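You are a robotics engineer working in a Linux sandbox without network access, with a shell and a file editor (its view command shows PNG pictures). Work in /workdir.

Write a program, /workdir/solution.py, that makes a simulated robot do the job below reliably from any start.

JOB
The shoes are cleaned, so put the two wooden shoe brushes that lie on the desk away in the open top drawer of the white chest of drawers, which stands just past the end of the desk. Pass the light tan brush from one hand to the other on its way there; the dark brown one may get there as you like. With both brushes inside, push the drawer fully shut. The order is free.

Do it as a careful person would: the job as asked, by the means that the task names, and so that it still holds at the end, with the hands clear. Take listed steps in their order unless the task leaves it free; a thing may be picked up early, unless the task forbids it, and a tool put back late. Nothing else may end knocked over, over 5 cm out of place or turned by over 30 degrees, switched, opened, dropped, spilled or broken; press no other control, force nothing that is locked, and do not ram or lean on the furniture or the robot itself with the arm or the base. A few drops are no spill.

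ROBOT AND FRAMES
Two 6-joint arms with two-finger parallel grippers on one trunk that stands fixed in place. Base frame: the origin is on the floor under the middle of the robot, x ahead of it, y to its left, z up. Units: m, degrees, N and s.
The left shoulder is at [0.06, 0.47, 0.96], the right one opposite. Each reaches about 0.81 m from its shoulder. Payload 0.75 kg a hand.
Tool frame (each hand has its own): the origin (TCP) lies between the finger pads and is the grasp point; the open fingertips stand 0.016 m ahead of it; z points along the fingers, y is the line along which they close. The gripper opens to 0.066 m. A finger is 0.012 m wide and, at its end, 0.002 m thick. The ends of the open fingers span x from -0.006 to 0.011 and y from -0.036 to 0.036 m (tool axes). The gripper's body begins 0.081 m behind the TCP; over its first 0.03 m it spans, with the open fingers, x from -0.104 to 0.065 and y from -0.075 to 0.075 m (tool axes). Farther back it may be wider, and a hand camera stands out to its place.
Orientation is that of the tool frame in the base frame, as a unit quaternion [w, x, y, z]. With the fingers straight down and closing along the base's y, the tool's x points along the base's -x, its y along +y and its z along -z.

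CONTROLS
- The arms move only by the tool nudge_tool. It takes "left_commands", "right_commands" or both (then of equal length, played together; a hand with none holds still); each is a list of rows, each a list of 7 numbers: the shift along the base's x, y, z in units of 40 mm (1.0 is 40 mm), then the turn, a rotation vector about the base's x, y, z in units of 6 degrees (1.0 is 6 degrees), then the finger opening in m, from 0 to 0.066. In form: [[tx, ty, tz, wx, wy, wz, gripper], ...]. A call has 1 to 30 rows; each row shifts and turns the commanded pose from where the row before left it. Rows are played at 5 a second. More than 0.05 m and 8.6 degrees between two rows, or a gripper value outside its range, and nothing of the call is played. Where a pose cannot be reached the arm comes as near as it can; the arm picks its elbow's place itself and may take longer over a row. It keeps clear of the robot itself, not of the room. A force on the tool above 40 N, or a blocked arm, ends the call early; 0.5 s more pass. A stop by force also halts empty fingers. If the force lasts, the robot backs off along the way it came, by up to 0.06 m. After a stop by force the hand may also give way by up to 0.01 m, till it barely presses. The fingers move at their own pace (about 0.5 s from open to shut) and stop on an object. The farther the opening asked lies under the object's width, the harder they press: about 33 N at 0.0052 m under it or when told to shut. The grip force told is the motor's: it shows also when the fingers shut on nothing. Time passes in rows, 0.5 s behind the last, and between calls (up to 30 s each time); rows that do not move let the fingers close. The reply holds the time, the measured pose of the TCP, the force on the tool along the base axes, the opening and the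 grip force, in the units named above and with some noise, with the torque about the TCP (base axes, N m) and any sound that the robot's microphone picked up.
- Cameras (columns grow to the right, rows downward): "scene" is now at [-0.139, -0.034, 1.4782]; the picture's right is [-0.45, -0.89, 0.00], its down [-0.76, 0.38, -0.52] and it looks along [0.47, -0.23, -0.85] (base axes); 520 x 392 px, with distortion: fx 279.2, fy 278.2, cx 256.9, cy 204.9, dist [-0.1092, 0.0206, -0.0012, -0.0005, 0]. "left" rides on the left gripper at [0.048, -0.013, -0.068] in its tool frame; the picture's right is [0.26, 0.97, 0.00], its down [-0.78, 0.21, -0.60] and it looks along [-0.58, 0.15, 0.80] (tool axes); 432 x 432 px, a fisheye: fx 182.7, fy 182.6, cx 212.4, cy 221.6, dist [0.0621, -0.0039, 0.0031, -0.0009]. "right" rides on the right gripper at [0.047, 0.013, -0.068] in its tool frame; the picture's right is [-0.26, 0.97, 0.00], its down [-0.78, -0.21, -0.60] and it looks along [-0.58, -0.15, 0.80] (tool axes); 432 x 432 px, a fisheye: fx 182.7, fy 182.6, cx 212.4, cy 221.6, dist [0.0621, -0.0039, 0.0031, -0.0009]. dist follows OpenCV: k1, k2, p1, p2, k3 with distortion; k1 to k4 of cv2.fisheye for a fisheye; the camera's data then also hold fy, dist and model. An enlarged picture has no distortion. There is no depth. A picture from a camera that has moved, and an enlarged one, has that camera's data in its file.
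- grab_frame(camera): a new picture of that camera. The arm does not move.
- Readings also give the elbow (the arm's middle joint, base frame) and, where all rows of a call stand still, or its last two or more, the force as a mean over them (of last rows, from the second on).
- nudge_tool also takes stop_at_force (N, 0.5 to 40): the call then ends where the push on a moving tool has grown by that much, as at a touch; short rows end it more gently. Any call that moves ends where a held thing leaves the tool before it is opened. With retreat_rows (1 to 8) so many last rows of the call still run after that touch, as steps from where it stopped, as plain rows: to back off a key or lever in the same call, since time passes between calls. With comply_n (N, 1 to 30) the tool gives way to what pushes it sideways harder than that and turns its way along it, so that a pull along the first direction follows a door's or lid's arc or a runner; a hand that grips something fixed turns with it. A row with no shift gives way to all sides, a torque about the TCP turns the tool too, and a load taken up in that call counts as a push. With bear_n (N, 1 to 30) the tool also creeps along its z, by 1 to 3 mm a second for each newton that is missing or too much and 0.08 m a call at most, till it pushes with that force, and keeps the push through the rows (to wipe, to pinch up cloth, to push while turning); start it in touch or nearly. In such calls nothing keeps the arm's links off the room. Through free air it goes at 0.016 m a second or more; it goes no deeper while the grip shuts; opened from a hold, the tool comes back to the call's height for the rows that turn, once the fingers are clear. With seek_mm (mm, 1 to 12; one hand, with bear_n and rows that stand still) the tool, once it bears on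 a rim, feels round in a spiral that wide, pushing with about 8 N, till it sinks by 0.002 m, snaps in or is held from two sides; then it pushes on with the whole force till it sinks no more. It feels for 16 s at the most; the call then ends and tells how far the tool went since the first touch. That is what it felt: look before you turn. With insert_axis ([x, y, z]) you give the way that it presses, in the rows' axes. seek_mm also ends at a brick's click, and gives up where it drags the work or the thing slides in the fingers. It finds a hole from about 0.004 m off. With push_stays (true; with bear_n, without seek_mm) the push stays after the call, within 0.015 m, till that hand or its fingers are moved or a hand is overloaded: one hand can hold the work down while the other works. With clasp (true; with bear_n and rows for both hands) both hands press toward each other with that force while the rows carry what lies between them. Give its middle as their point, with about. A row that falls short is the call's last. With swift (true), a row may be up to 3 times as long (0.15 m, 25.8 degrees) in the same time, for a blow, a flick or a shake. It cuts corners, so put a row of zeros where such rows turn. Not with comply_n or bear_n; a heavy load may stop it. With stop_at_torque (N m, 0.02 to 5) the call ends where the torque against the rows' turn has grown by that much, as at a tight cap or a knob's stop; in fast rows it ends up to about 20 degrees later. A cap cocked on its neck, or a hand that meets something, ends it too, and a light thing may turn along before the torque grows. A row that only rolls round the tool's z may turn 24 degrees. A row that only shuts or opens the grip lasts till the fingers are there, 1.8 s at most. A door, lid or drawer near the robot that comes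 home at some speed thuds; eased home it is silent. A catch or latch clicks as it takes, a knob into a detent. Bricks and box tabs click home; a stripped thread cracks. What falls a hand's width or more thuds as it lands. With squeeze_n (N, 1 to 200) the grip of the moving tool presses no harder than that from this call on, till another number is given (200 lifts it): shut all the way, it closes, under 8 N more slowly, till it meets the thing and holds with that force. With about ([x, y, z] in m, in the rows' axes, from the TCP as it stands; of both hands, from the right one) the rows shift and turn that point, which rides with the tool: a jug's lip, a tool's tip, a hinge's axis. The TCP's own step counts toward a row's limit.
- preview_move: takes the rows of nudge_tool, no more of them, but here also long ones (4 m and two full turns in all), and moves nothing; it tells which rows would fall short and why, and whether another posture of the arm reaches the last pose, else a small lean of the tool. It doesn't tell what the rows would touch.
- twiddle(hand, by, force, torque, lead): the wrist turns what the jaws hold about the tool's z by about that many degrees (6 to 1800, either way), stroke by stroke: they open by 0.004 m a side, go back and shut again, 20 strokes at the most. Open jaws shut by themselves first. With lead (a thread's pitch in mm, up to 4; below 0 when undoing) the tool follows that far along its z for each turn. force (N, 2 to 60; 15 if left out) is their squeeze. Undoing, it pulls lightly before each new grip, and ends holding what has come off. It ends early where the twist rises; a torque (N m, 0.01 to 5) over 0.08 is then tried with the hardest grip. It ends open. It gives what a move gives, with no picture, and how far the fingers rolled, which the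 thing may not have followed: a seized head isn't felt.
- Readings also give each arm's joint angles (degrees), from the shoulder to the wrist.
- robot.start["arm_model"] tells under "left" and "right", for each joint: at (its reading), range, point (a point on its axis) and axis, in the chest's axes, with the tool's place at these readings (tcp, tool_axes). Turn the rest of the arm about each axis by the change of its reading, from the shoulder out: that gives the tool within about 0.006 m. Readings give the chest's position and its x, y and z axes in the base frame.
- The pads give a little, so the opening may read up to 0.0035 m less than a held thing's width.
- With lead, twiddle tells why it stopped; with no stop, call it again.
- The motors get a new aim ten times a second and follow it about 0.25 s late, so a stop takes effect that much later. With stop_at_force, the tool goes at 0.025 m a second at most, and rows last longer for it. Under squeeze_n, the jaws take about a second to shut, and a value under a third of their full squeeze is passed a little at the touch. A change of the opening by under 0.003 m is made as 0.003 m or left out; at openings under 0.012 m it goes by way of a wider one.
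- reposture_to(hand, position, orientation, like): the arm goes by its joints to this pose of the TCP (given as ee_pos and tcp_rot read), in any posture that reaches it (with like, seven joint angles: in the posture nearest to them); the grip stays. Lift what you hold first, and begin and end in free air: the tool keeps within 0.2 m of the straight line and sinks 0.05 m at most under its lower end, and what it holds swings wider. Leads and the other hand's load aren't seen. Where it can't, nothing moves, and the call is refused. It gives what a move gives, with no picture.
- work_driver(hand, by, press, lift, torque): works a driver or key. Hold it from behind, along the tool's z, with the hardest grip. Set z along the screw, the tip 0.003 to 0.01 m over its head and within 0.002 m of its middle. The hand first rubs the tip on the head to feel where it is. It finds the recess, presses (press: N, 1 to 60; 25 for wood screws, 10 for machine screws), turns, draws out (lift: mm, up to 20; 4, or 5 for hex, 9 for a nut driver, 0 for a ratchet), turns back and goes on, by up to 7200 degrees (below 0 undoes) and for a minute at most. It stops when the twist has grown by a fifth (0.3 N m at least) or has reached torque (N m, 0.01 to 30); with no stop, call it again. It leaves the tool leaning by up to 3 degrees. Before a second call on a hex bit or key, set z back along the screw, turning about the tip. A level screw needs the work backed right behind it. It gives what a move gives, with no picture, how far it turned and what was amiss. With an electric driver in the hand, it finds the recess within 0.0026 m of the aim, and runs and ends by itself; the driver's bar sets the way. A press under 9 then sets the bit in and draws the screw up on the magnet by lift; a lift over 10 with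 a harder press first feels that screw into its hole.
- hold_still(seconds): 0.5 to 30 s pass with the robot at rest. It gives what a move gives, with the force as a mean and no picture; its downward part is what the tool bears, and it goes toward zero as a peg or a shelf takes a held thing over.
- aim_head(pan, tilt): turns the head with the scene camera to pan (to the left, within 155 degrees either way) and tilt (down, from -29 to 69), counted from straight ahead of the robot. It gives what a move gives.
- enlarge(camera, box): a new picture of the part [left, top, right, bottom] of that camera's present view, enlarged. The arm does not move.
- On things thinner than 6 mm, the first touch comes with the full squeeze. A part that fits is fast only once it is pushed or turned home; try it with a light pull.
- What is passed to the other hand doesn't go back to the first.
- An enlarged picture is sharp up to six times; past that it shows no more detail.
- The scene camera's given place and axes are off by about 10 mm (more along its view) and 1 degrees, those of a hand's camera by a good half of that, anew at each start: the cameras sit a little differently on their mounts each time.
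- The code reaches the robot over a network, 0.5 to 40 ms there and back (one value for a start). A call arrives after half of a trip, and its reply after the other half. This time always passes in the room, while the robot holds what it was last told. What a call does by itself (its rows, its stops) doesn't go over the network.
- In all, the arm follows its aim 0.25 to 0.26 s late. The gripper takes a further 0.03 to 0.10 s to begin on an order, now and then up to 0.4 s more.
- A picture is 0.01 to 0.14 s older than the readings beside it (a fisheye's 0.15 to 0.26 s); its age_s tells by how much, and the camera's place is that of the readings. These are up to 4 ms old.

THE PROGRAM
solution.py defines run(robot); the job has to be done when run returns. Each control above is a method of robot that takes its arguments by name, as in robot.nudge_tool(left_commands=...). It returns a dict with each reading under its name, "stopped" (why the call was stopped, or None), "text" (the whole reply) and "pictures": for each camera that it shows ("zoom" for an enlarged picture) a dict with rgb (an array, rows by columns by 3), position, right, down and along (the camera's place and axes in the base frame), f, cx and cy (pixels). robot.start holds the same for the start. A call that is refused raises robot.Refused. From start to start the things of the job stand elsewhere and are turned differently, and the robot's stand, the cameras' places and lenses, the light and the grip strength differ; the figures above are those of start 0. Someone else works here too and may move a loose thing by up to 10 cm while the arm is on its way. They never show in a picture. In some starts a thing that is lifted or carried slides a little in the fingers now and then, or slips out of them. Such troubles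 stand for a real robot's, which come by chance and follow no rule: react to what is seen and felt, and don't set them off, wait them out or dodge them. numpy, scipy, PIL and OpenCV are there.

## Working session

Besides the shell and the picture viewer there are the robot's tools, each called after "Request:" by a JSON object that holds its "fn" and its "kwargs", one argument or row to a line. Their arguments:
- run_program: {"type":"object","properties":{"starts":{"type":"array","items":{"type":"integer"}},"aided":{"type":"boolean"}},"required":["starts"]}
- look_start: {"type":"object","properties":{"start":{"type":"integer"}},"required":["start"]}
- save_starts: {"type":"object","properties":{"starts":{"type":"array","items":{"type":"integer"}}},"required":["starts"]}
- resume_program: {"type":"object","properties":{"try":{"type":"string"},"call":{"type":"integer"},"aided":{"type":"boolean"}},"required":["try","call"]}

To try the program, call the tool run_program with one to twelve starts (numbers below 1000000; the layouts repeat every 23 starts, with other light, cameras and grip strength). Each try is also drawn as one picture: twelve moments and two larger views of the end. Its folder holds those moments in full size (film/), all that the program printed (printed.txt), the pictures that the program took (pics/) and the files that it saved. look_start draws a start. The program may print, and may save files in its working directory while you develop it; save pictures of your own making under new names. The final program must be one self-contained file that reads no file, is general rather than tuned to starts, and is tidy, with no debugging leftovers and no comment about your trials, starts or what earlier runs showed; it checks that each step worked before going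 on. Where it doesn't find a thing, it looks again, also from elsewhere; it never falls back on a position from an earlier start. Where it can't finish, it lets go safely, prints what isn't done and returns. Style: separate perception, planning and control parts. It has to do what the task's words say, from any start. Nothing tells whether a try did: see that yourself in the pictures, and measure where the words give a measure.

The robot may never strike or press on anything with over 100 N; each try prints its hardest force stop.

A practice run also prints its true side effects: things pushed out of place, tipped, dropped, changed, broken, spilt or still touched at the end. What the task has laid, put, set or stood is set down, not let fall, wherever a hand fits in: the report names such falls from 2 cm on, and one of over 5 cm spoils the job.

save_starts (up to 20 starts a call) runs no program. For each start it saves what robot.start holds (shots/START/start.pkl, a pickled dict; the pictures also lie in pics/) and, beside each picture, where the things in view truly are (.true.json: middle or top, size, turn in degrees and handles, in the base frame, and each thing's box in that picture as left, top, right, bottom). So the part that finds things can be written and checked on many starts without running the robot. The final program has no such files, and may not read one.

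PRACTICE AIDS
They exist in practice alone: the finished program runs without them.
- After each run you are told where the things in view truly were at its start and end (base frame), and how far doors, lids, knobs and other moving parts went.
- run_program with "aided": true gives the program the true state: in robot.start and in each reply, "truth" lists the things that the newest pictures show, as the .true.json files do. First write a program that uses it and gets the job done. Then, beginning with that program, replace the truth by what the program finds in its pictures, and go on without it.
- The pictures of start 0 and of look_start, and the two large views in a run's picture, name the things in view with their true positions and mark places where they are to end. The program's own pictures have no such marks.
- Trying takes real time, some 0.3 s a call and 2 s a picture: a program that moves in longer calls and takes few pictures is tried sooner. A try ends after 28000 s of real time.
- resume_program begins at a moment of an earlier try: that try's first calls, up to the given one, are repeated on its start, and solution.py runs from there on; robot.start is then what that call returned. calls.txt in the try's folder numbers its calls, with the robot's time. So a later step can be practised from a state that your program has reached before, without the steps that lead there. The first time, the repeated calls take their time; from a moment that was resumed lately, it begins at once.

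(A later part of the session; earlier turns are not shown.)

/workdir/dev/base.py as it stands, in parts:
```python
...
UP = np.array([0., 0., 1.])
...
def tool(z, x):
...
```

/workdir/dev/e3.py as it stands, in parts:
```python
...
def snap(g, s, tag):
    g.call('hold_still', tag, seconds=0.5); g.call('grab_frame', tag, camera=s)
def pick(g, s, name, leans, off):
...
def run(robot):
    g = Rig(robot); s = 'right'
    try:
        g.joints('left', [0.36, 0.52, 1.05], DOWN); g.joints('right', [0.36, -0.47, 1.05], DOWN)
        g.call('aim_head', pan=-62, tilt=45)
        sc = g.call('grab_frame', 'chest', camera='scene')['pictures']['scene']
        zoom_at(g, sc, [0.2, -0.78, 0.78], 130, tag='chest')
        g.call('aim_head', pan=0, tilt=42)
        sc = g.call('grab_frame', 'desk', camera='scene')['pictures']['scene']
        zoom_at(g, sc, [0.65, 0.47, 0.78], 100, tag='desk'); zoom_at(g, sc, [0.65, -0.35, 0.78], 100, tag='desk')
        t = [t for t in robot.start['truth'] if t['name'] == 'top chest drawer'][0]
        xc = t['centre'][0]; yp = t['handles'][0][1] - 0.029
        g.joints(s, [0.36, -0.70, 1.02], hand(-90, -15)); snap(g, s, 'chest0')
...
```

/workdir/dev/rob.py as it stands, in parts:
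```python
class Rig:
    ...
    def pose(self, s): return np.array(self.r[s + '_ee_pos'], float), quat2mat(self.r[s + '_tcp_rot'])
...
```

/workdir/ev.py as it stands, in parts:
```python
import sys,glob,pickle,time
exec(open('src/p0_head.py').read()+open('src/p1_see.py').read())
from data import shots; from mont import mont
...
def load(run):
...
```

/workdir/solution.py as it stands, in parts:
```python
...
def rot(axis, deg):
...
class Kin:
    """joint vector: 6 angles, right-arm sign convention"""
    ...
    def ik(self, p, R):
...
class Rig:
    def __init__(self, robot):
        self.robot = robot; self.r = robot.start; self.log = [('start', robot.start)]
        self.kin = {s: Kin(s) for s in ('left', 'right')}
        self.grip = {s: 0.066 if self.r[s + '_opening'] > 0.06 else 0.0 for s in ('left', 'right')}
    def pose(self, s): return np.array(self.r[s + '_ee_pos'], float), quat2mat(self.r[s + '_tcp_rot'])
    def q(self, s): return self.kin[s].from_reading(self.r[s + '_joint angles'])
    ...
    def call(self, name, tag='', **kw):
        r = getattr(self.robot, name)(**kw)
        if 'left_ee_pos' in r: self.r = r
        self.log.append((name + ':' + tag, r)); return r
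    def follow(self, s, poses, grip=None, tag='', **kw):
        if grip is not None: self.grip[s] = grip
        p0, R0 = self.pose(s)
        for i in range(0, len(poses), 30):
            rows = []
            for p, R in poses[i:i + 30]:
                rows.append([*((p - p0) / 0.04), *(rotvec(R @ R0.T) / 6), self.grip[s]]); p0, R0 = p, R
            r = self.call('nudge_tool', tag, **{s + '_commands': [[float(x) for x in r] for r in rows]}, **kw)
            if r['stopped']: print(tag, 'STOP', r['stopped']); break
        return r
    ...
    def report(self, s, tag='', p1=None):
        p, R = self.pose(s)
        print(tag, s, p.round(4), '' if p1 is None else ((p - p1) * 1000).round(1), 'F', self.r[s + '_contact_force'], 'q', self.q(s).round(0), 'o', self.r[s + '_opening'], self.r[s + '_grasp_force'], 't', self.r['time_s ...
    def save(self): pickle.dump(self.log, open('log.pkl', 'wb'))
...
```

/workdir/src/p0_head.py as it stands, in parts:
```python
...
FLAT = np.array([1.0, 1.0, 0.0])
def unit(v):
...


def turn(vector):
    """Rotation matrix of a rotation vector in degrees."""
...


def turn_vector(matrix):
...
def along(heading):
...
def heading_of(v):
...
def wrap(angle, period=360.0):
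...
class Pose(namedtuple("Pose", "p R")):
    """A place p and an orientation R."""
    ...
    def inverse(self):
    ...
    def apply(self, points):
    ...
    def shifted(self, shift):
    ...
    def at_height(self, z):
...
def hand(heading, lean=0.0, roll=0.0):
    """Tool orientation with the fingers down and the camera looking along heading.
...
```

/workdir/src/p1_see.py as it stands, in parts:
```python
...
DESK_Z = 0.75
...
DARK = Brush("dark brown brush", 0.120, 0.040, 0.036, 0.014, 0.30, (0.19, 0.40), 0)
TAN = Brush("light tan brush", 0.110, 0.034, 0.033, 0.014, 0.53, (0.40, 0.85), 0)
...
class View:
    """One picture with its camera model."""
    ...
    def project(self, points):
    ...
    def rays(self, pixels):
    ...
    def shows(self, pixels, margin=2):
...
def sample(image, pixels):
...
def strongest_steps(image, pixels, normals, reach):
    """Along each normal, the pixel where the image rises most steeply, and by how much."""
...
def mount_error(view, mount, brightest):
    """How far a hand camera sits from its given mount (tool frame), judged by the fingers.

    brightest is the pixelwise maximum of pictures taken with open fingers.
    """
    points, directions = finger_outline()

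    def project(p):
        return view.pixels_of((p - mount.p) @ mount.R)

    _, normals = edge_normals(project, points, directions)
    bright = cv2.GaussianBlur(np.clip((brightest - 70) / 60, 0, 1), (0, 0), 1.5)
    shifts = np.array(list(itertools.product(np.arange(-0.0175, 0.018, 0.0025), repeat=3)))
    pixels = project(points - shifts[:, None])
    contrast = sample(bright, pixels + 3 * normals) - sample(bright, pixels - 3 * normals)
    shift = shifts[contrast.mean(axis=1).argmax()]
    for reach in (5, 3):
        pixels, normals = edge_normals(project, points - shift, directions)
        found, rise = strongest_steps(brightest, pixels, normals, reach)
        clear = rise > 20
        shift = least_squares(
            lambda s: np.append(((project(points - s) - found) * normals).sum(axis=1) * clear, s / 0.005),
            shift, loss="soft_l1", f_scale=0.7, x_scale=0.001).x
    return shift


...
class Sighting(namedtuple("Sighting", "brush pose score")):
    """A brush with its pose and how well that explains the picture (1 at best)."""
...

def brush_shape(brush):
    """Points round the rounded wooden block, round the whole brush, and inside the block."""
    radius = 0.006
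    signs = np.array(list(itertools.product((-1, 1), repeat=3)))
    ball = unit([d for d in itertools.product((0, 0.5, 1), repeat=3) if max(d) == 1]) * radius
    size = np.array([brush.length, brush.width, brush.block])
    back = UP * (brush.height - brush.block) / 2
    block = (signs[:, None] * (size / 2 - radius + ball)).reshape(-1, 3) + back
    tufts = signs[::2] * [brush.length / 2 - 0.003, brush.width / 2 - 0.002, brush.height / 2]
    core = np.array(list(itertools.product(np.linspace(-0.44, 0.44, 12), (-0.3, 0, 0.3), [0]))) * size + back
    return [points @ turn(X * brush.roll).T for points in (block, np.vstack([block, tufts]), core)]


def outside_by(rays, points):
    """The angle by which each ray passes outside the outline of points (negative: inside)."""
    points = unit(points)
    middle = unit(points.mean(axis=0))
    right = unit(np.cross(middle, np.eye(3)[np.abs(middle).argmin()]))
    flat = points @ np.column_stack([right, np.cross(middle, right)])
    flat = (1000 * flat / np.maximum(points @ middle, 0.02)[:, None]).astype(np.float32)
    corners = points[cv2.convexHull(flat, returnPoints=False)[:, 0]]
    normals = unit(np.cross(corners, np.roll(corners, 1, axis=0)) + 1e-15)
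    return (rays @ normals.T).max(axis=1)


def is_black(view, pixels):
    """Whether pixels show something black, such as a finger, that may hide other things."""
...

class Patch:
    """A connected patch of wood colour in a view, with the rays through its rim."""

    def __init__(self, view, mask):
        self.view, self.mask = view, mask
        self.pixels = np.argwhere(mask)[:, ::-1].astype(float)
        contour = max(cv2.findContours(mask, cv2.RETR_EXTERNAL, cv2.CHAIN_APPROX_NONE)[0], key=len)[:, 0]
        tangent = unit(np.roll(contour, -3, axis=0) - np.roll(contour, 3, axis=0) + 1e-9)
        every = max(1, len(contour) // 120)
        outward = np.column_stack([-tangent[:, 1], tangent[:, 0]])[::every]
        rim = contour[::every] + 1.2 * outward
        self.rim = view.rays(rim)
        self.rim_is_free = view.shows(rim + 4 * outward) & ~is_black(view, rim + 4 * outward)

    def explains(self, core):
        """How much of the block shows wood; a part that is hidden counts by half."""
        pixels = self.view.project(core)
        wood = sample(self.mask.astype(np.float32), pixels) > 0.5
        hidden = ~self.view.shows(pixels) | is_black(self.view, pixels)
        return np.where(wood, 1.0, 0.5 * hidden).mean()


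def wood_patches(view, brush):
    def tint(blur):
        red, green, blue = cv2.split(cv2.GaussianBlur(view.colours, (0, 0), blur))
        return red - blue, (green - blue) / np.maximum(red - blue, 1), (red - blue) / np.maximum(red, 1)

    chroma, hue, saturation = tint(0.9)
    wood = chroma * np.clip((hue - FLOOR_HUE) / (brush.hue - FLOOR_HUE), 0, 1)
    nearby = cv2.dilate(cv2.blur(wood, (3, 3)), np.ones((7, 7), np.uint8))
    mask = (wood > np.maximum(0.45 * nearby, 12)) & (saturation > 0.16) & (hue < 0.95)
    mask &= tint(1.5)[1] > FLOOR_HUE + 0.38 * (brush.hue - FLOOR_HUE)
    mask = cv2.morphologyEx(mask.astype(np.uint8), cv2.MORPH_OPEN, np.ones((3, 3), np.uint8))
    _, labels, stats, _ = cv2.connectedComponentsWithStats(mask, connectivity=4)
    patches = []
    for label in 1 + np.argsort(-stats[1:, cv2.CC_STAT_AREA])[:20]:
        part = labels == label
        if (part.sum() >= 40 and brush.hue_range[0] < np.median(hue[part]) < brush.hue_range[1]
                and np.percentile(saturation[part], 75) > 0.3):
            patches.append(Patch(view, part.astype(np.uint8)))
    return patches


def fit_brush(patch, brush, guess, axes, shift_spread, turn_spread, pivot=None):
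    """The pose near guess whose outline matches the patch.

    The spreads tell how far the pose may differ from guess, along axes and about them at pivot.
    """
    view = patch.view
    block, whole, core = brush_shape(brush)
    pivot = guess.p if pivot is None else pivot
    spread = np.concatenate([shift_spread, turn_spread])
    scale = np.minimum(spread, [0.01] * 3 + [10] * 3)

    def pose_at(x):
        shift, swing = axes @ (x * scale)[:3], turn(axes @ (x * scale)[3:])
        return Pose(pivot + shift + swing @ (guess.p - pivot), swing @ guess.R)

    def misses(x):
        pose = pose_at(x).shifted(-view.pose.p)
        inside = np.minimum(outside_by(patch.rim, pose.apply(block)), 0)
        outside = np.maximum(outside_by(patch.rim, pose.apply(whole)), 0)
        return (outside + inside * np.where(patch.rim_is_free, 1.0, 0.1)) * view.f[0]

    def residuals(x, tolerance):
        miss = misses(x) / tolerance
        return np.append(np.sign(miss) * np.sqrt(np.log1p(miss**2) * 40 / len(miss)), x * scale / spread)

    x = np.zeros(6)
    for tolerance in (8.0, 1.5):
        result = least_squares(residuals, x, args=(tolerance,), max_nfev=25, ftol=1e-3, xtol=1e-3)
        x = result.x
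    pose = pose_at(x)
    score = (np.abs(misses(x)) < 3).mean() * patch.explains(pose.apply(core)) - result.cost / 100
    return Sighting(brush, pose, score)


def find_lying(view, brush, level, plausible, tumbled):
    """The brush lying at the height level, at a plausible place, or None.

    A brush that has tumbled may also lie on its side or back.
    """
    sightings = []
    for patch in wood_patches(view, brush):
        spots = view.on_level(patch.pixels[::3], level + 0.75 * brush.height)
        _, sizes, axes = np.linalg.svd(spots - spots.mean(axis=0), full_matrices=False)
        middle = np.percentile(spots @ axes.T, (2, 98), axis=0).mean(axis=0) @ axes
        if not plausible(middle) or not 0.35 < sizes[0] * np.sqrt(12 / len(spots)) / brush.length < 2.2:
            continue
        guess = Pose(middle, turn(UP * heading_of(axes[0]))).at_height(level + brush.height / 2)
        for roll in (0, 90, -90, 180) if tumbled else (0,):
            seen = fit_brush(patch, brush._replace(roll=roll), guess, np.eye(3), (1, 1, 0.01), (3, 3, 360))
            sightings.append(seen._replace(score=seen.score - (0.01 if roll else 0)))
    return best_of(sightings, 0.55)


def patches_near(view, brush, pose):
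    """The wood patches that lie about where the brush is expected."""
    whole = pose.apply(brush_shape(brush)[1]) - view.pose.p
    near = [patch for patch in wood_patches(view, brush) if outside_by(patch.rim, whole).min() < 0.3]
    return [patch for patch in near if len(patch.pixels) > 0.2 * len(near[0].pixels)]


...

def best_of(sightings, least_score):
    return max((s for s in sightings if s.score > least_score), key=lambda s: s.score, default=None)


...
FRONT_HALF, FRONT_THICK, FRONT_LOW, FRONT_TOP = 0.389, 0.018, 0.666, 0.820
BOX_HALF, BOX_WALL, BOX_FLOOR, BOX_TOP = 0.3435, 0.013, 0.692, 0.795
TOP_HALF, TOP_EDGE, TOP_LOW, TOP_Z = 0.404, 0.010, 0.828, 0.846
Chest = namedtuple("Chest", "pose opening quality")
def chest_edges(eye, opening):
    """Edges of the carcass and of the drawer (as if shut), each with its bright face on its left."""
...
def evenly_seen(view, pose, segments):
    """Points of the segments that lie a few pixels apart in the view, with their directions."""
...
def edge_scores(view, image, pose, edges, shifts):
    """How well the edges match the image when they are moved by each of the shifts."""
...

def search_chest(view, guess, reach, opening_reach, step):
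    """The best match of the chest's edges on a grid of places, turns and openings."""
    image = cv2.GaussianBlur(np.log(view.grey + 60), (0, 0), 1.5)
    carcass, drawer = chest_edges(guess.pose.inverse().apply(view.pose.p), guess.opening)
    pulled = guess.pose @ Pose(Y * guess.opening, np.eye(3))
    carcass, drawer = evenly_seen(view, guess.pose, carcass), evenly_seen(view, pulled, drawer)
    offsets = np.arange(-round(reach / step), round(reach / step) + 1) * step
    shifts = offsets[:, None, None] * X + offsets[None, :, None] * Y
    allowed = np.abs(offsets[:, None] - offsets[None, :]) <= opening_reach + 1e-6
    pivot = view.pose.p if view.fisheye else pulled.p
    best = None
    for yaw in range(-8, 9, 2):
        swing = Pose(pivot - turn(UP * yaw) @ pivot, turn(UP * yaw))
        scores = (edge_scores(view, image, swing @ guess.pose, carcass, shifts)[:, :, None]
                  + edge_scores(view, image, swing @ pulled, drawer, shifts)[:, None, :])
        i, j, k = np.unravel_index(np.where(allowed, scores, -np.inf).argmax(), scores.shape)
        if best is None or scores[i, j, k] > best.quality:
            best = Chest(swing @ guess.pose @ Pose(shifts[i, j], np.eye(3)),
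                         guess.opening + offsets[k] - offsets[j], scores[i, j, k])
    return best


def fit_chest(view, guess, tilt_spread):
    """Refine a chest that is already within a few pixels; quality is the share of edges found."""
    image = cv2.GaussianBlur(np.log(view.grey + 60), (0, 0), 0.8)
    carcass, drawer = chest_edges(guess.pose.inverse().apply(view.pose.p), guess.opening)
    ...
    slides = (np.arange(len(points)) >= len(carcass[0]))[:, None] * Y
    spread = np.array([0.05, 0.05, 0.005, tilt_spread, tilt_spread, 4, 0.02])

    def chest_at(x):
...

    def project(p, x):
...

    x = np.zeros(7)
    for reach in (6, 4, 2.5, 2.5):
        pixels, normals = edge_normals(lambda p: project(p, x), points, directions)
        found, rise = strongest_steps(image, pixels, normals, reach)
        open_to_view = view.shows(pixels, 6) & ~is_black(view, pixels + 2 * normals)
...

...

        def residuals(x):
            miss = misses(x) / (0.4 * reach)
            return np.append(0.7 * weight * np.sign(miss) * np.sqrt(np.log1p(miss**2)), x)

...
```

View /workdir/v/a.png

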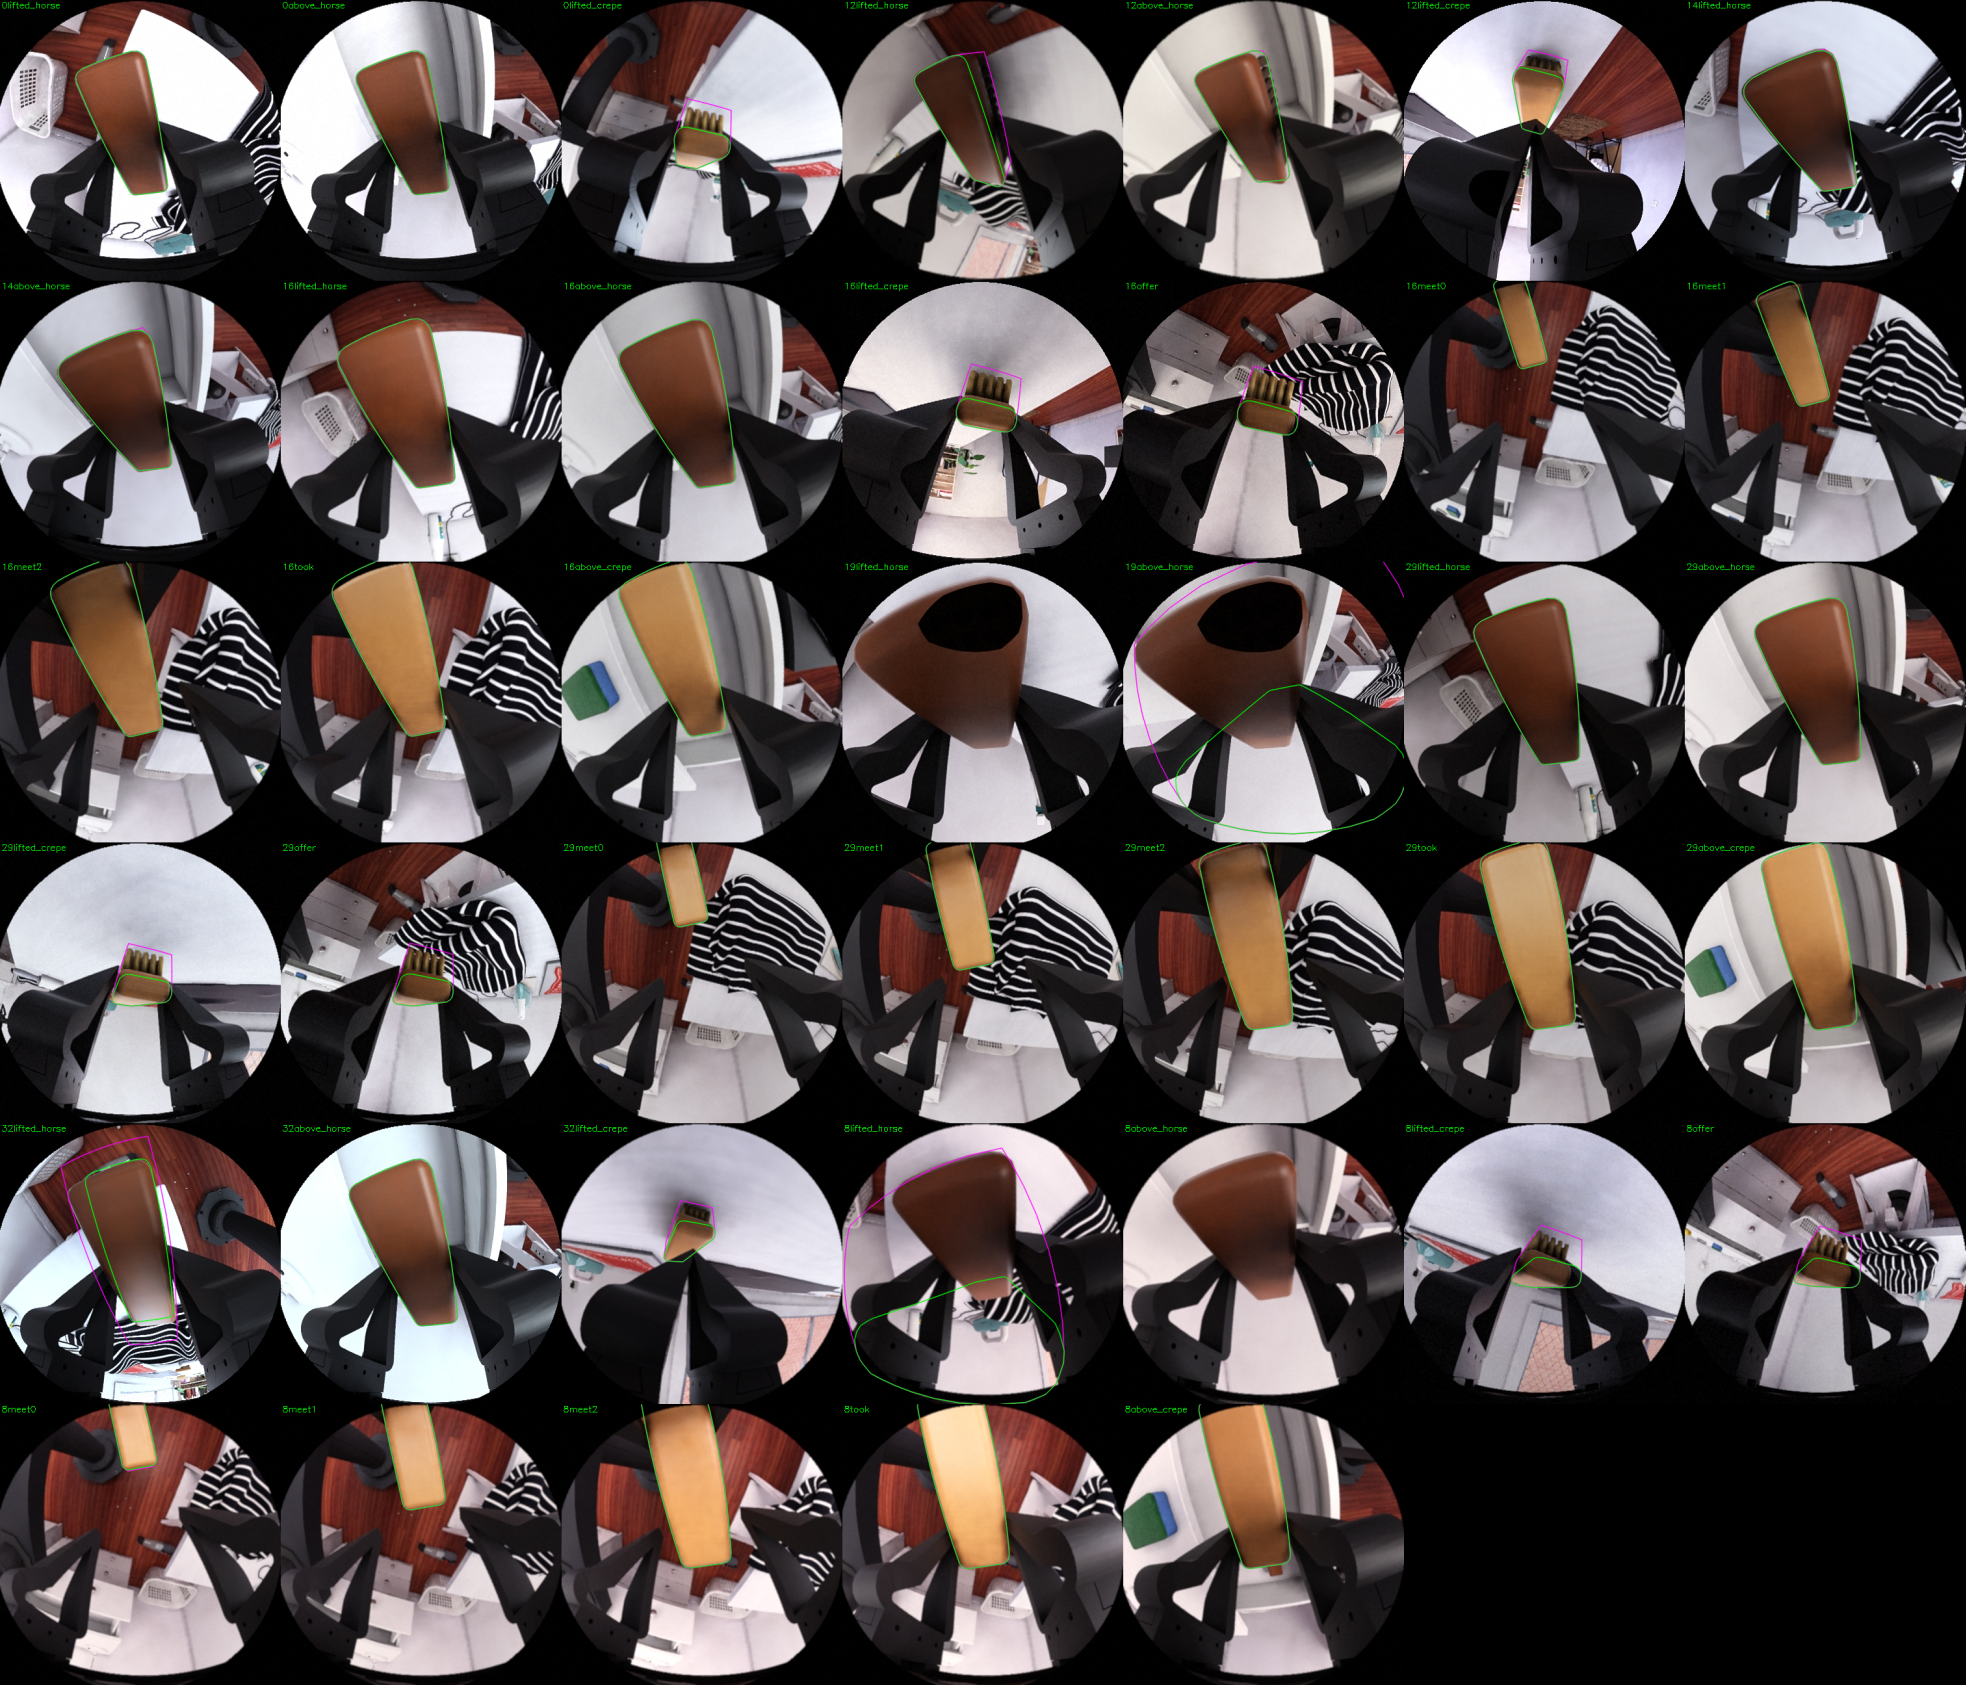

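```bash
cd /workdir && python3 - <<'E'
s=open('src/p1_see.py').read()
a=s.index("def brush_shape"); b=s.index("def outside_by")
s=s[:a]+'''def brush_boxes(brush):
    """Middle and half size of the wooden block and of the bristles of an upright brush."""
    block = np.array([brush.length, brush.width, brush.block]) / 2
    bristles = np.array([brush.length - 0.008, brush.width - 0.006, brush.height - brush.block]) / 2
    return (UP * bristles[2], block), (-UP * block[2], bristles)


def brush_shape(brush):
    """Points round the rounded wooden block, and round the whole brush."""
    radius = 0.006
    (back, block), (belly, bristles) = brush_boxes(brush)
    signs = np.array(list(itertools.product((-1, 1), repeat=3)))
    ball = unit([d for d in itertools.product((0, 0.5, 1), repeat=3) if max(d) == 1]) * radius
    wood = back + (signs[:, None] * (block - radius + ball)).reshape(-1, 3)
    whole = np.vstack([wood, belly + signs * bristles])
    return wood @ turn(X * -brush.roll), whole @ turn(X * -brush.roll)


'''+s[b:]
a=s.index("class Patch:"); b=s.index("def wood_patches")
s=s[:a]+'''class Patch:
    """A patch of wood colour in a view, with the rays through its rim."""

    def __init__(self, view, mask):
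        self.view, self.mask = view, mask
        self.pixels = np.argwhere(mask)[:, ::-1].astype(float)
        contours = [c[:, 0] for c in cv2.findContours(mask, cv2.RETR_EXTERNAL, cv2.CHAIN_APPROX_NONE)[0]]
        tangent = np.vstack([np.roll(c, -3, axis=0) - np.roll(c, 3, axis=0) for c in contours])
        every = max(1, len(tangent) // 150)
        outward = unit(np.column_stack([-tangent[:, 1], tangent[:, 0]])[::every] + 1e-9)
        rim = np.vstack(contours)[::every] + 1.2 * outward
        self.rim = view.rays(rim)
        within, beyond = rim - 3 * outward, rim + 4 * outward
        step = sum(np.abs(sample(plane, beyond) - sample(plane, within)) for plane in cv2.split(view.colours))
        self.rim_is_edge = view.shows(beyond) & ~is_black(view, beyond) & (step > 36)

    def agreement(self, brush, pose):
        """How well the picture shows wood and bristles where the brush has them (0 to 1)."""
        view, upright = self.view, Pose(pose.p, pose.R @ turn(X * brush.roll))
        grid = np.array(list(itertools.product(np.linspace(-0.44, 0.44, 14), *[np.linspace(-0.36, 0.36, 5)] * 2)))
        points = grid * [brush.length, brush.width, brush.height]
        eye = upright.inverse().apply(view.pose.p)
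        depths = []
        for middle, half in brush_boxes(brush):
            crossings = np.sort([(middle + side * half - eye) / (points - eye + 1e-9) for side in (-1, 1)], axis=0)
            enter, leave = crossings[0].max(axis=1), crossings[1].min(axis=1)
            depths.append(np.where(enter < leave, enter, np.inf))
        pixels = view.project(upright.apply(points))
        lit = np.percentile(view.colours[..., 0][self.mask > 0], 70)
        dim = sample(view.colours[..., 0], pixels) < 0.62 * lit
        wood = sample(self.mask.astype(np.float32), pixels) > 0.5
        as_block = np.where(dim, np.where(wood, 0.8, 0.5), wood)
        as_bristles = np.where(dim, 0.9, 0.3)
        return np.where(view.shows(pixels), np.where(depths[0] <= depths[1], as_block, as_bristles), 0.5).mean()


'''+s[b:]
s=s.replace("    block, whole, core = brush_shape(brush)\n","    block, whole = brush_shape(brush)\n")
s=s.replace('''        inside = np.minimum(outside_by(patch.rim, pose.apply(block)), 0)
        outside = np.maximum(outside_by(patch.rim, pose.apply(whole)), 0)
        return (outside + inside * np.where(patch.rim_is_free, 1.0, 0.1)) * view.f[0]
''','''        off_block = outside_by(patch.rim, pose.apply(block))
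        outside = np.maximum(outside_by(patch.rim, pose.apply(whole)), 0) + 0.05 * np.maximum(off_block, 0)
        return (outside + np.minimum(off_block, 0) * np.where(patch.rim_is_edge, 1.0, 0.03)) * view.f[0]
''')
s=s.replace("patch.explains(pose.apply(core)) - result.cost / 100","patch.agreement(brush, pose) - result.cost / 100")
a=s.index("def patches_near"); b=s.index("def best_of")
s=s[:a]+'''def patch_near(view, brush, pose, angle):
    """All wood that shows within an angle of where the brush is expected, or None."""
    whole = pose.apply(brush_shape(brush)[1]) - view.pose.p
    near = [patch for patch in wood_patches(view, brush)
            if np.median(outside_by(patch.rim, whole)) < np.radians(angle)]
    masks = [patch.mask for patch in near if len(patch.pixels) > 0.1 * len(near[0].pixels)]
    return Patch(view, np.max(masks, axis=0)) if masks else None


def find_near(view, expected, shift_spread, turn_spread):
    """The brush close to an expected sighting, or None."""
    patch = patch_near(view, expected.brush, expected.pose, 20)
    if patch is None:
        return None
    seen = fit_brush(patch, expected.brush, expected.pose, np.eye(3), [shift_spread] * 3, [turn_spread] * 3)
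    return best_of([seen], 0.4)


def find_held(view, tool, held):
    """The brush between the fingers (tool frame), or None; it may have slid or swung there."""
    patch = patch_near(view, held.brush, tool @ held.pose, 35)
    if patch is None:
        return None
    sightings = []
    for swing in (0, 30, -30, 60, -60, 90, -90):
        guess = tool @ Pose(np.zeros(3), turn(Y * swing)) @ held.pose
        seen = fit_brush(patch, held.brush, guess, tool.R, (0.006, 0.003, 0.006), (4, 15, 4), tool.p)
        sightings.append(Sighting(seen.brush, tool.inverse() @ seen.pose, seen.score - abs(swing) / 1000))
        if swing == 0 and seen.score > 0.8:
            break
    return best_of(sightings, 0.4)


'''+s[b:]
s=s.replace("return best_of(sightings, 0.55)","return best_of(sightings, 0.5)")
open('src/p1_see.py','w').write(s)
E
python3 t.py
```

```text
start0 deskc 28,5 r0 0.90 | deskh 17,-1 r0 0.94 | survh 3,-2 r0 0.98 | hoveh 1,-2 r0 0.98 | survc 2,2 r0 0.96 | lookc 2,1 r0 0.99 | hovec 4,3 r0 0.98
    lifted_horse [-0.1 -0.  -2.2] [ 2.1  1.5 -1.2] true tilt 2 0.82 t 0.04
    above_horse [ 2.7  3.  -3.1] [ 0.8 -0.5 -1.5] true tilt 1 0.85 t 0.03
    lifted_crepe [-5.   3.1  1.7] [ 1.1 -3.1  1. ] true tilt 1 0.83 t 0.04
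start12 deskc 12,0 r0 0.90 | deskh 16,-1 r0 0.91 | survh 7,-7 r0 0.94 | hoveh 3,-4 r0 0.88 | survc 6,2 r0 0.96 | lookc 4,-1 r0 0.98 | hovec 10,-10 r0 0.96
    lifted_horse [ 5.2  0.5 -0.8] [0.1 3.2 3.3] true tilt 6 0.78 t 0.30
    above_horse [-1.6  4.5 -2.4] [2.7 3.9 2.8] true tilt 21 0.67 t 0.27
    lifted_crepe [ 0.1 11.  -8.6] [5.7 2.7 1.8] true tilt 0 0.86 t 0.05
start14 deskc 15,3 r0 0.94 | deskh 16,-1 r0 0.90 | survh 5,-3 r0 0.97 | hoveh 3,-2 r0 0.98 | survc 3,2 r0 0.97 | lookc 4,4 r0 0.97 | hovec 10,7 r0 0.96
    lifted_horse [ 1.8 -1.8 -0.4] [ 2.  -0.7  0.6] true tilt 1 0.82 t 0.06
    above_horse [ 0.8 -2.7 -0.7] [ 0.5 -2.7  0.3] true tilt 3 0.83 t 0.05
start16 deskc 29,-0 r0 0.86 | deskh 13,-0 r0 0.97 | survh 6,-11 r0 0.98 | hoveh 4,-3 r0 0.98 | survc 2,1 r0 0.96 | lookc 2,3 r0 0.99 | hovec 1,4 r0 0.97
    lifted_horse [ 0.3 -1.  -0.8] [-0.3  3.9  0.7] true tilt 2 0.92 t 0.04
    above_horse [ 0.1  3.9 -1.3] [-0.5  1.4  0.9] true tilt 3 0.87 t 0.05
    lifted_crepe NONE
    offer [-5.5  1.4  5.6] [ 3.2 10.5  1. ] true tilt 20 0.80 t 0.08
    meet0 [ 4.8 -1.6  2.5] [-0.3  6.5  0.2] true tilt 20 0.91 t 0.05
    meet1 [ 1.4 -0.6  0.1] [-0.1 13.9  0.9] true tilt 20 0.94 t 0.06
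    meet2 [ 1.2 -0.2 -2.4] [-2.3 17.8  0.7] true tilt 20 0.94 t 0.06
    took [ 1.  -0.7 -1.3] [-1.3 17.9  0.7] true tilt 20 0.94 t 0.05
    above_crepe [0.  4.2 3.3] [ 0.7 15.3  0.9] true tilt 13 0.96 t 0.04
start19 deskc 42,-1 r0 0.85 | deskh 28,-3 r0 0.89 | survh 14,8 r0 0.96 | lookh 10,5 r0 0.97 | hoveh 8,3 r0 0.97 | survc 3,3 r0 0.96
    lifted_horse [-0.9  1.8  2.1] [ 0.2 -2.5 -4.9] true tilt 2 0.62 t 0.37
    above_horse NONE
start29 deskc 31,1 r0 0.89 | deskh 30,-0 r0 0.97 | survh 2,-7 r0 0.99 | hoveh 1,-1 r0 0.99 | survc 4,1 r0 0.96 | lookc 3,1 r0 0.99 | hovec 12,0 r0 0.82 | lookc 4,1 r0 0.99 | hovec 6,-3 r0 0.98
    lifted_horse [ 0.6 -0.9 -1.4] [ 0.3  3.5 -1.2] true tilt 2 0.89 t 0.05
    above_horse [ 3.7  5.5 -1.3] [ 0.6  0.6 -0.8] true tilt 2 0.84 t 0.05
    lifted_crepe [-3.  -4.5 -3.4] [-1.5  1.6 -0.2] true tilt 2 0.84 t 0.06
    offer [-2.5 -2.9 -1.5] [-0.2  1.1  1. ] true tilt 2 0.79 t 0.33
    meet0 [ 3.5 -1.   5.5] [-0.1 -0.2 -0.6] true tilt 2 0.88 t 0.04
    meet1 [ 3.  -0.8  1.7] [-1.1  1.  -0.4] true tilt 2 0.94 t 0.04
    meet2 [ 2.8 -0.4 -0.3] [-2.1  0.4 -1.5] true tilt 2 0.97 t 0.04
    took [ 3.1 -0.5  0.2] [-1.   0.9 -1. ] true tilt 1 0.99 t 0.04
    above_crepe [4.3 6.5 0.4] [-1.   0.9 -0.9] true tilt 3 0.94 t 0.04
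start32 deskc 41,1 r0 0.92 | deskh 17,0 r0 0.94 | survh 7,2 r0 0.97 | hoveh 2,0 r0 0.94 | survc 13,-7 r0 0.96 | lookc 3,-0 r0 0.93 | hovec 19,-9 r0 0.87 | lookc 8,-3 r0 0.98 | hovec 22,-5 r0 0.97
    lifted_horse NONE
    above_horse [2.3 1.3 0.6] [ 2.3 -2.  -4.1] true tilt 2 0.83 t 0.04
    lifted_crepe [  7.  -21.6  -5.1] [-10.4   0.9  -6.7] true tilt 0 0.66 t 0.37
start8 deskc 35,-1 r-90 0.73 | deskh 21,-2 r0 0.89 | survh 8,-6 r0 0.98 | lookh 6,-6 r0 0.98 | hoveh 3,-2 r0 0.98 | survc 9,-3 r0 0.96 | lookc 5,-3 r0 0.98 | hovec 8,-5 r0 0.97
    lifted_horse [1.9 0.2 1.1] [ 1.4 -0.4 -3.6] true tilt 2 0.72 t 0.38
    above_horse [-1.8 -4.6  1.1] [ 1.4 -2.3 -3.4] true tilt 2 0.53 t 0.38
    lifted_crepe [-10.9 -13.4  -4. ] [-0.8  2.9 -6.1] true tilt 1 0.74 t 0.44
    offer [ -8.5 -11.5  -3.2] [ 0.2  2.1 -6.7] true tilt 3 0.76 t 0.37
    meet0 [-0.5  8.4  6.1] [-0.2 -1.3 -3.4] true tilt 3 0.80 t 0.05
    meet1 [-2.5  6.   4.3] [ 0.2  1.7 -2.9] true tilt 3 0.87 t 0.04
    meet2 [-3.   3.9  2.3] [-0.2  2.4 -2.8] true tilt 3 0.94 t 0.05
    took [-3.3  3.4  2.4] [-0.4  3.3 -2.8] true tilt 3 0.93 t 0.04
    above_crepe [-1.  -1.5 -0.2] [ 0.5  2.7 -2.3] true tilt 3 0.82 t 0.05
```

```bash
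cd /workdir && python3 - <<'E'
s=open('src/p1_see.py').read()
s=s.replace("def wood_patches(view, brush):\n",'def wood_patches(view, brush, slack=0.0):\n    """Patches of the brush\'s colour, the largest first; slack widens the range of hues."""\n')
s=s.replace('''        if (part.sum() >= 40 and brush.hue_range[0] < np.median(hue[part]) < brush.hue_range[1]
                and np.percentile(saturation[part], 75) > 0.3):''','''        if (part.sum() >= 40 and low - slack < np.percentile(hue[part], 60) < high + slack
                and np.percentile(saturation[part], 75) > 0.3):''').replace("    patches = []\n    for label","    low, high = brush.hue_range\n    patches = []\n    for label")
s=s.replace("for patch in wood_patches(view, brush)\n            if np.median","for patch in wood_patches(view, brush, slack=0.06)\n            if np.median")
s=s.replace("+ 0.05 * np.maximum(off_block, 0)","+ 0.025 * np.maximum(off_block, 0)")
a=s.index("def search_chest"); b=s.index("def fit_chest")
s=s[:a]+'''def search_chest(view, guess, reach, step):
    """The best match of the chest's edges on a grid; reach is for x, y and the opening."""
    image = cv2.GaussianBlur(np.log(view.grey + 60), (0, 0), 1.5)
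    carcass, drawer = chest_edges(guess.pose.inverse().apply(view.pose.p), guess.opening)
    pulled = guess.pose @ Pose(Y * guess.opening, np.eye(3))
    carcass, drawer = evenly_seen(view, guess.pose, carcass), evenly_seen(view, pulled, drawer)
    xs, ys = (np.arange(-round(r / step), round(r / step) + 1) * step for r in reach[:2])
    shifts = xs[:, None, None] * X + ys[None, :, None] * Y
    pulls = ys[None, :] - ys[:, None]
    allowed = (np.abs(pulls) <= reach[2]) & (guess.opening + pulls > -step)
    pivot = view.pose.p if view.fisheye else pulled.p
    best = None
    for yaw in range(-8, 9, 2):
        swing = Pose(pivot - turn(UP * yaw) @ pivot, turn(UP * yaw))
        scores = (edge_scores(view, image, swing @ guess.pose, carcass, shifts)[:, :, None]
                  + edge_scores(view, image, swing @ pulled, drawer, shifts)[:, None, :])
        i, j, k = np.unravel_index(np.where(allowed, scores, -np.inf).argmax(), scores.shape)
        if best is None or scores[i, j, k] > best.quality:
            best = Chest(swing @ guess.pose @ Pose(shifts[i, j], np.eye(3)),
                         guess.opening + pulls[j, k], scores[i, j, k])
    return best


'''+s[b:]
s=s.replace("def fit_chest(view, guess, tilt_spread):","def fit_chest(view, guess, reach):")
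s=s.replace("    spread = np.array([0.05, 0.05, 0.005, tilt_spread, tilt_spread, 4, 0.02])\n","    tilt = 3.0 if view.fisheye else 1.0\n    spread = np.array([min(reach[0], 0.02), 0.02, 0.003, tilt, tilt, 4.0, min(reach[2], 0.01)])\n")
s=s.replace("    for reach in (6, 4, 2.5, 2.5):","    for span in (6, 4, 2.5, 2.5):").replace("found, rise = strongest_steps(image, pixels, normals, reach)","found, rise = strongest_steps(image, pixels, normals, span)").replace("(0.4 * reach)","(0.4 * span)")
s+='''

def find_chest(view, guess, reach, least_quality):
    """The chest within reach (x, y, opening) of a guess, or None."""
    chest = fit_chest(view, search_chest(view, guess, reach, 0.004 if view.fisheye else 0.008), reach)
    return chest if chest.quality >= least_quality else None

'''
open('src/p1_see.py','w').write(s)
E
cat > src/p2_plan.py <<'E'

# =============================================================================
# Planning
# =============================================================================
OPEN = 0.066
CARRY_Z = 0.93
GRIP_HEIGHT = 0.023  # of the TCP over the underside of a brush
END_GRIP = 0.022  # from a brush's end to the fingers that hold it there
HANDOVER = Pose(np.array([0.40, -0.10, 0.92]), turn(UP * -60))
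FINGERTIPS = np.array([(x, y, 0.016) for x in (-0.003, 0.008) for y in (-0.032, 0.032)])
HAND_BODY = np.array([(0.035, -0.075, -0.081), (0.035, 0.075, -0.081), (0.062, -0.03, -0.062),
                      (0.062, 0.03, -0.062), (-0.112, 0.0, -0.095)])


class ArmModel:
    """Kinematics of one arm: shoulder yaw and pitch, elbow, and a roll-pitch-roll wrist."""

    UPPER, FORE, WRIST, CRANK = 0.3059, 0.3, 0.1997, 11.31
    LOW = np.array([-170, -100, 2, -165, 12, -165])
    HIGH = np.array([170, 66, 170, 165, 123, 165])

    def __init__(self, side):
        self.shoulder = np.array([0.06, 0.47 if side == "left" else -0.47, 0.96])
        self.home = Pose(self.shoulder + [0.30, 0.05 if side == "left" else 0.0, 0.09], hand(0))

    def forward(self, q):
        upper = turn(UP * q[0]) @ turn(Y * (q[1] + self.CRANK))
        fore = turn(UP * q[0]) @ turn(Y * (q[1] + q[2]))
        tool = fore @ turn(UP * q[3]) @ turn(Y * q[4]) @ turn(UP * q[5])
        return Pose(self.shoulder + (upper * self.UPPER + fore * self.FORE + tool * self.WRIST) @ UP, tool)

    def inverse(self, pose):
        """Joint angles for a pose, or those of the stretched arm that comes nearest to it."""
        wrist = pose.p - pose.R[:, 2] * self.WRIST - self.shoulder
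        cosine = (wrist @ wrist - self.UPPER**2 - self.FORE**2) / (2 * self.UPPER * self.FORE)
        bend = np.arccos(np.clip(cosine, -1, 1))
        pitch = (np.arctan2(np.hypot(*wrist[:2]), wrist[2])
                 - np.arctan2(self.FORE * np.sin(bend), self.UPPER + self.FORE * np.cos(bend)))
        yaw, pitch, bend = heading_of(wrist), np.degrees(pitch), np.degrees(bend)
        rest = (turn(UP * yaw) @ turn(Y * (pitch + bend))).T @ pose.R
        return np.array([yaw, pitch - self.CRANK, bend + self.CRANK, heading_of(rest[:, 2]),
                         np.degrees(np.arccos(np.clip(rest[2, 2], -1, 1))),
                         np.degrees(np.arctan2(rest[2, 1], -rest[2, 0]))])

    def reaches(self, pose, elbow=28):
        q = self.inverse(pose)
        return q[2] > elbow and (q > self.LOW).all() and (q < self.HIGH).all()

    def outward(self, point):
        return unit((point - self.shoulder) * FLAT)

    def drawn_in(self, pose):
        """The pose, moved towards the shoulder as far as the arm's length asks."""
        for _ in range(60):
            if self.inverse(pose)[2] > 34:
                break
            pose = pose.shifted(-0.005 * self.outward(pose.p))
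        return pose

    def path(self, start, goal):
        """Poses along an even motion of the joints, kept from sagging between its ends."""
        q0, q1 = self.inverse(start), self.inverse(goal)
        shares = np.linspace(0, 1, 3 + int(np.abs(q1 - q0).max() / 4))[1:-1]
        poses = [self.forward(q0 + (q1 - q0) * share) for share in shares]
        lowest = min(start.p[2], goal.p[2])
        return [pose.at_height(max(pose.p[2], lowest)) for pose in poses] + [goal]


def survey_pose(model, point):
    """A pose from which the hand camera looks down on a point of the desk."""
    outward = model.outward(point)
    for lean in (15, 22, 30):
        pose = Pose(point - 0.06 * outward, hand(heading_of(outward), lean)).at_height(CARRY_Z)
        if model.reaches(pose, 34):
            break
    return model.drawn_in(pose)


# ---- grips ------------------------------------------------------------------

class Grip(namedtuple("Grip", "lean roll skew offset")):
    """How the hand stands to a brush that faces its way; offset runs from the brush's middle."""

    @property
    def is_square(self):
        return abs(self.roll) <= 5 and abs(self.skew) <= 5

    @property
    def opening(self):
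        return OPEN if abs(self.roll) <= 10 else 0.06

    def pose(self, seen):
        axes = hand(seen.heading + self.skew, self.lean, self.roll)
        height = max(GRIP_HEIGHT, 0.001 - (FINGERTIPS @ axes[2]).min())
        across = along(seen.heading + 90)
        aside = (height - 0.02) * (axes[:, 2] @ across) / axes[2, 2]
        return Pose(seen.pose.p + along(seen.heading) * self.offset + across * aside
                    + UP * (height - seen.brush.height / 2), axes)

    def is_possible(self, model, seen, elbow):
        pose = self.pose(seen)
        return (model.reaches(pose, elbow) and model.reaches(pose.shifted(UP * 0.035), elbow - 4)
                and pose.apply(HAND_BODY)[:, 2].min() > seen.pose.p[2] - 0.006)


def both_ways(seen):
    return seen, seen.facing(-seen.pose.R[:, 0])


def square_grip(model, seen, to_pass):
    """The best grip for carrying, as (the brush facing the hand's way, grip), or None."""
    end = END_GRIP - seen.brush.length / 2
    stances = ([(lean, end, abs(lean - 40)) for lean in (35, 40, 45)] if to_pass else
               [(lean, 0.0 if lean <= 10 else -0.015 if lean <= 20 else -0.03, lean) for lean in range(0, 50, 5)])
    options = []
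    for facing, (lean, offset, cost), roll, skew in itertools.product(both_ways(seen), stances, *[(0, 5, -5)] * 2):
        grip = Grip(lean, roll, skew, offset)
        if grip.is_possible(model, facing, 34):
            q = model.inverse(grip.pose(facing))
            cost += 3 * abs(roll) + 2 * abs(skew) + 0.1 * abs(q[5]) + 0.8 * max(0, 52 - q[2])
            options.append((cost, facing, grip))
    return min(options, key=lambda option: option[0])[1:] if options else None


def turned(pose, centre, angle):
    return Pose(centre + turn(UP * angle) @ (pose.p - centre), turn(UP * angle) @ pose.R)


def turning_path(model, seen, pose):
    """Poses that lift a gripped brush a little and turn it on the spot to point away from the arm."""
    whole = wrap(heading_of(model.outward(seen.pose.p)) - seen.heading)
    path = []
    for angle in np.sign(whole) * np.arange(0, min(abs(whole), 76), 5):
        step = turned(pose, seen.pose.p, angle).shifted(UP * 0.012)
        if not model.reaches(step, 22):
            break
        path.append(step)
    return path


def turning_grip(model, seen):
    """A slanted grip that serves to turn a brush which lies across the arm's farthest reach."""
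    slants = itertools.product(range(-45, 46, 5), range(-20, 21, 5), range(20, 51, 5))
    for roll, skew, lean in sorted(slants, key=lambda s: s[0]**2 + 1.3 * s[1]**2 + 0.2 * (s[2] - 35)**2):
        grip = Grip(lean, roll, skew, 0.025 - seen.brush.length / 2)
        for facing in both_ways(seen):
            if grip.is_possible(model, facing, 30) and len(turning_path(model, facing, grip.pose(facing))) > 5:
                return facing, grip
    return None


def taking_pose(seen):
    """Where the second hand takes the free end of a brush that the first one offers."""
    offset = np.array([seen.brush.length / 2 - END_GRIP, 0, GRIP_HEIGHT - seen.brush.height / 2])
    return seen.pose @ Pose(offset, hand(0, -10))


# ---- a brush in the hand ----------------------------------------------------

def level_lean(held):
    """The hand's lean at which the held brush lies level."""
    forward = held.pose.R[:, 0]
    return np.degrees(np.arctan2(forward[2], -forward[0]))


def is_deep_in_fingers(held):
    return held.pose.inverse().apply(UP * 0.016)[2] < held.brush.height / 2 - 0.008


def is_fit_to_pass(held, greatest_lean):
    return held.pose.inverse().p[0] < -0.02 and 22 < level_lean(held) < greatest_lean


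def offering_pose(held):
    axes = HANDOVER.R @ hand(0, np.clip(level_lean(held), 38, 52))
    return Pose(HANDOVER.p - axes @ held.pose.p, axes)


def laying_path(held, spot, axes, lean):
    """Tool poses that lay the held brush flat with its middle at the pose spot.

    A brush that hangs aslant lands with its low end first and then swivels in the fingers.
    """
    pitch = np.clip(level_lean(held) - lean, -90, 90)
    tcp = held.pose.inverse().p
    tcp[2] = max(tcp[2], 0.02 - held.brush.height / 2)
    toe = np.array([np.sign(pitch) * held.brush.length, 0, -held.brush.height]) / 2
    return [Pose(spot.apply(toe + turn(Y * angle) @ (tcp - toe)), axes @ hand(0, lean))
            for angle in np.linspace(pitch, 0, 2 + int(abs(pitch) / 8))]


# ---- the drawer -------------------------------------------------------------

class Site(namedtuple("Site", "frame axes opening")):
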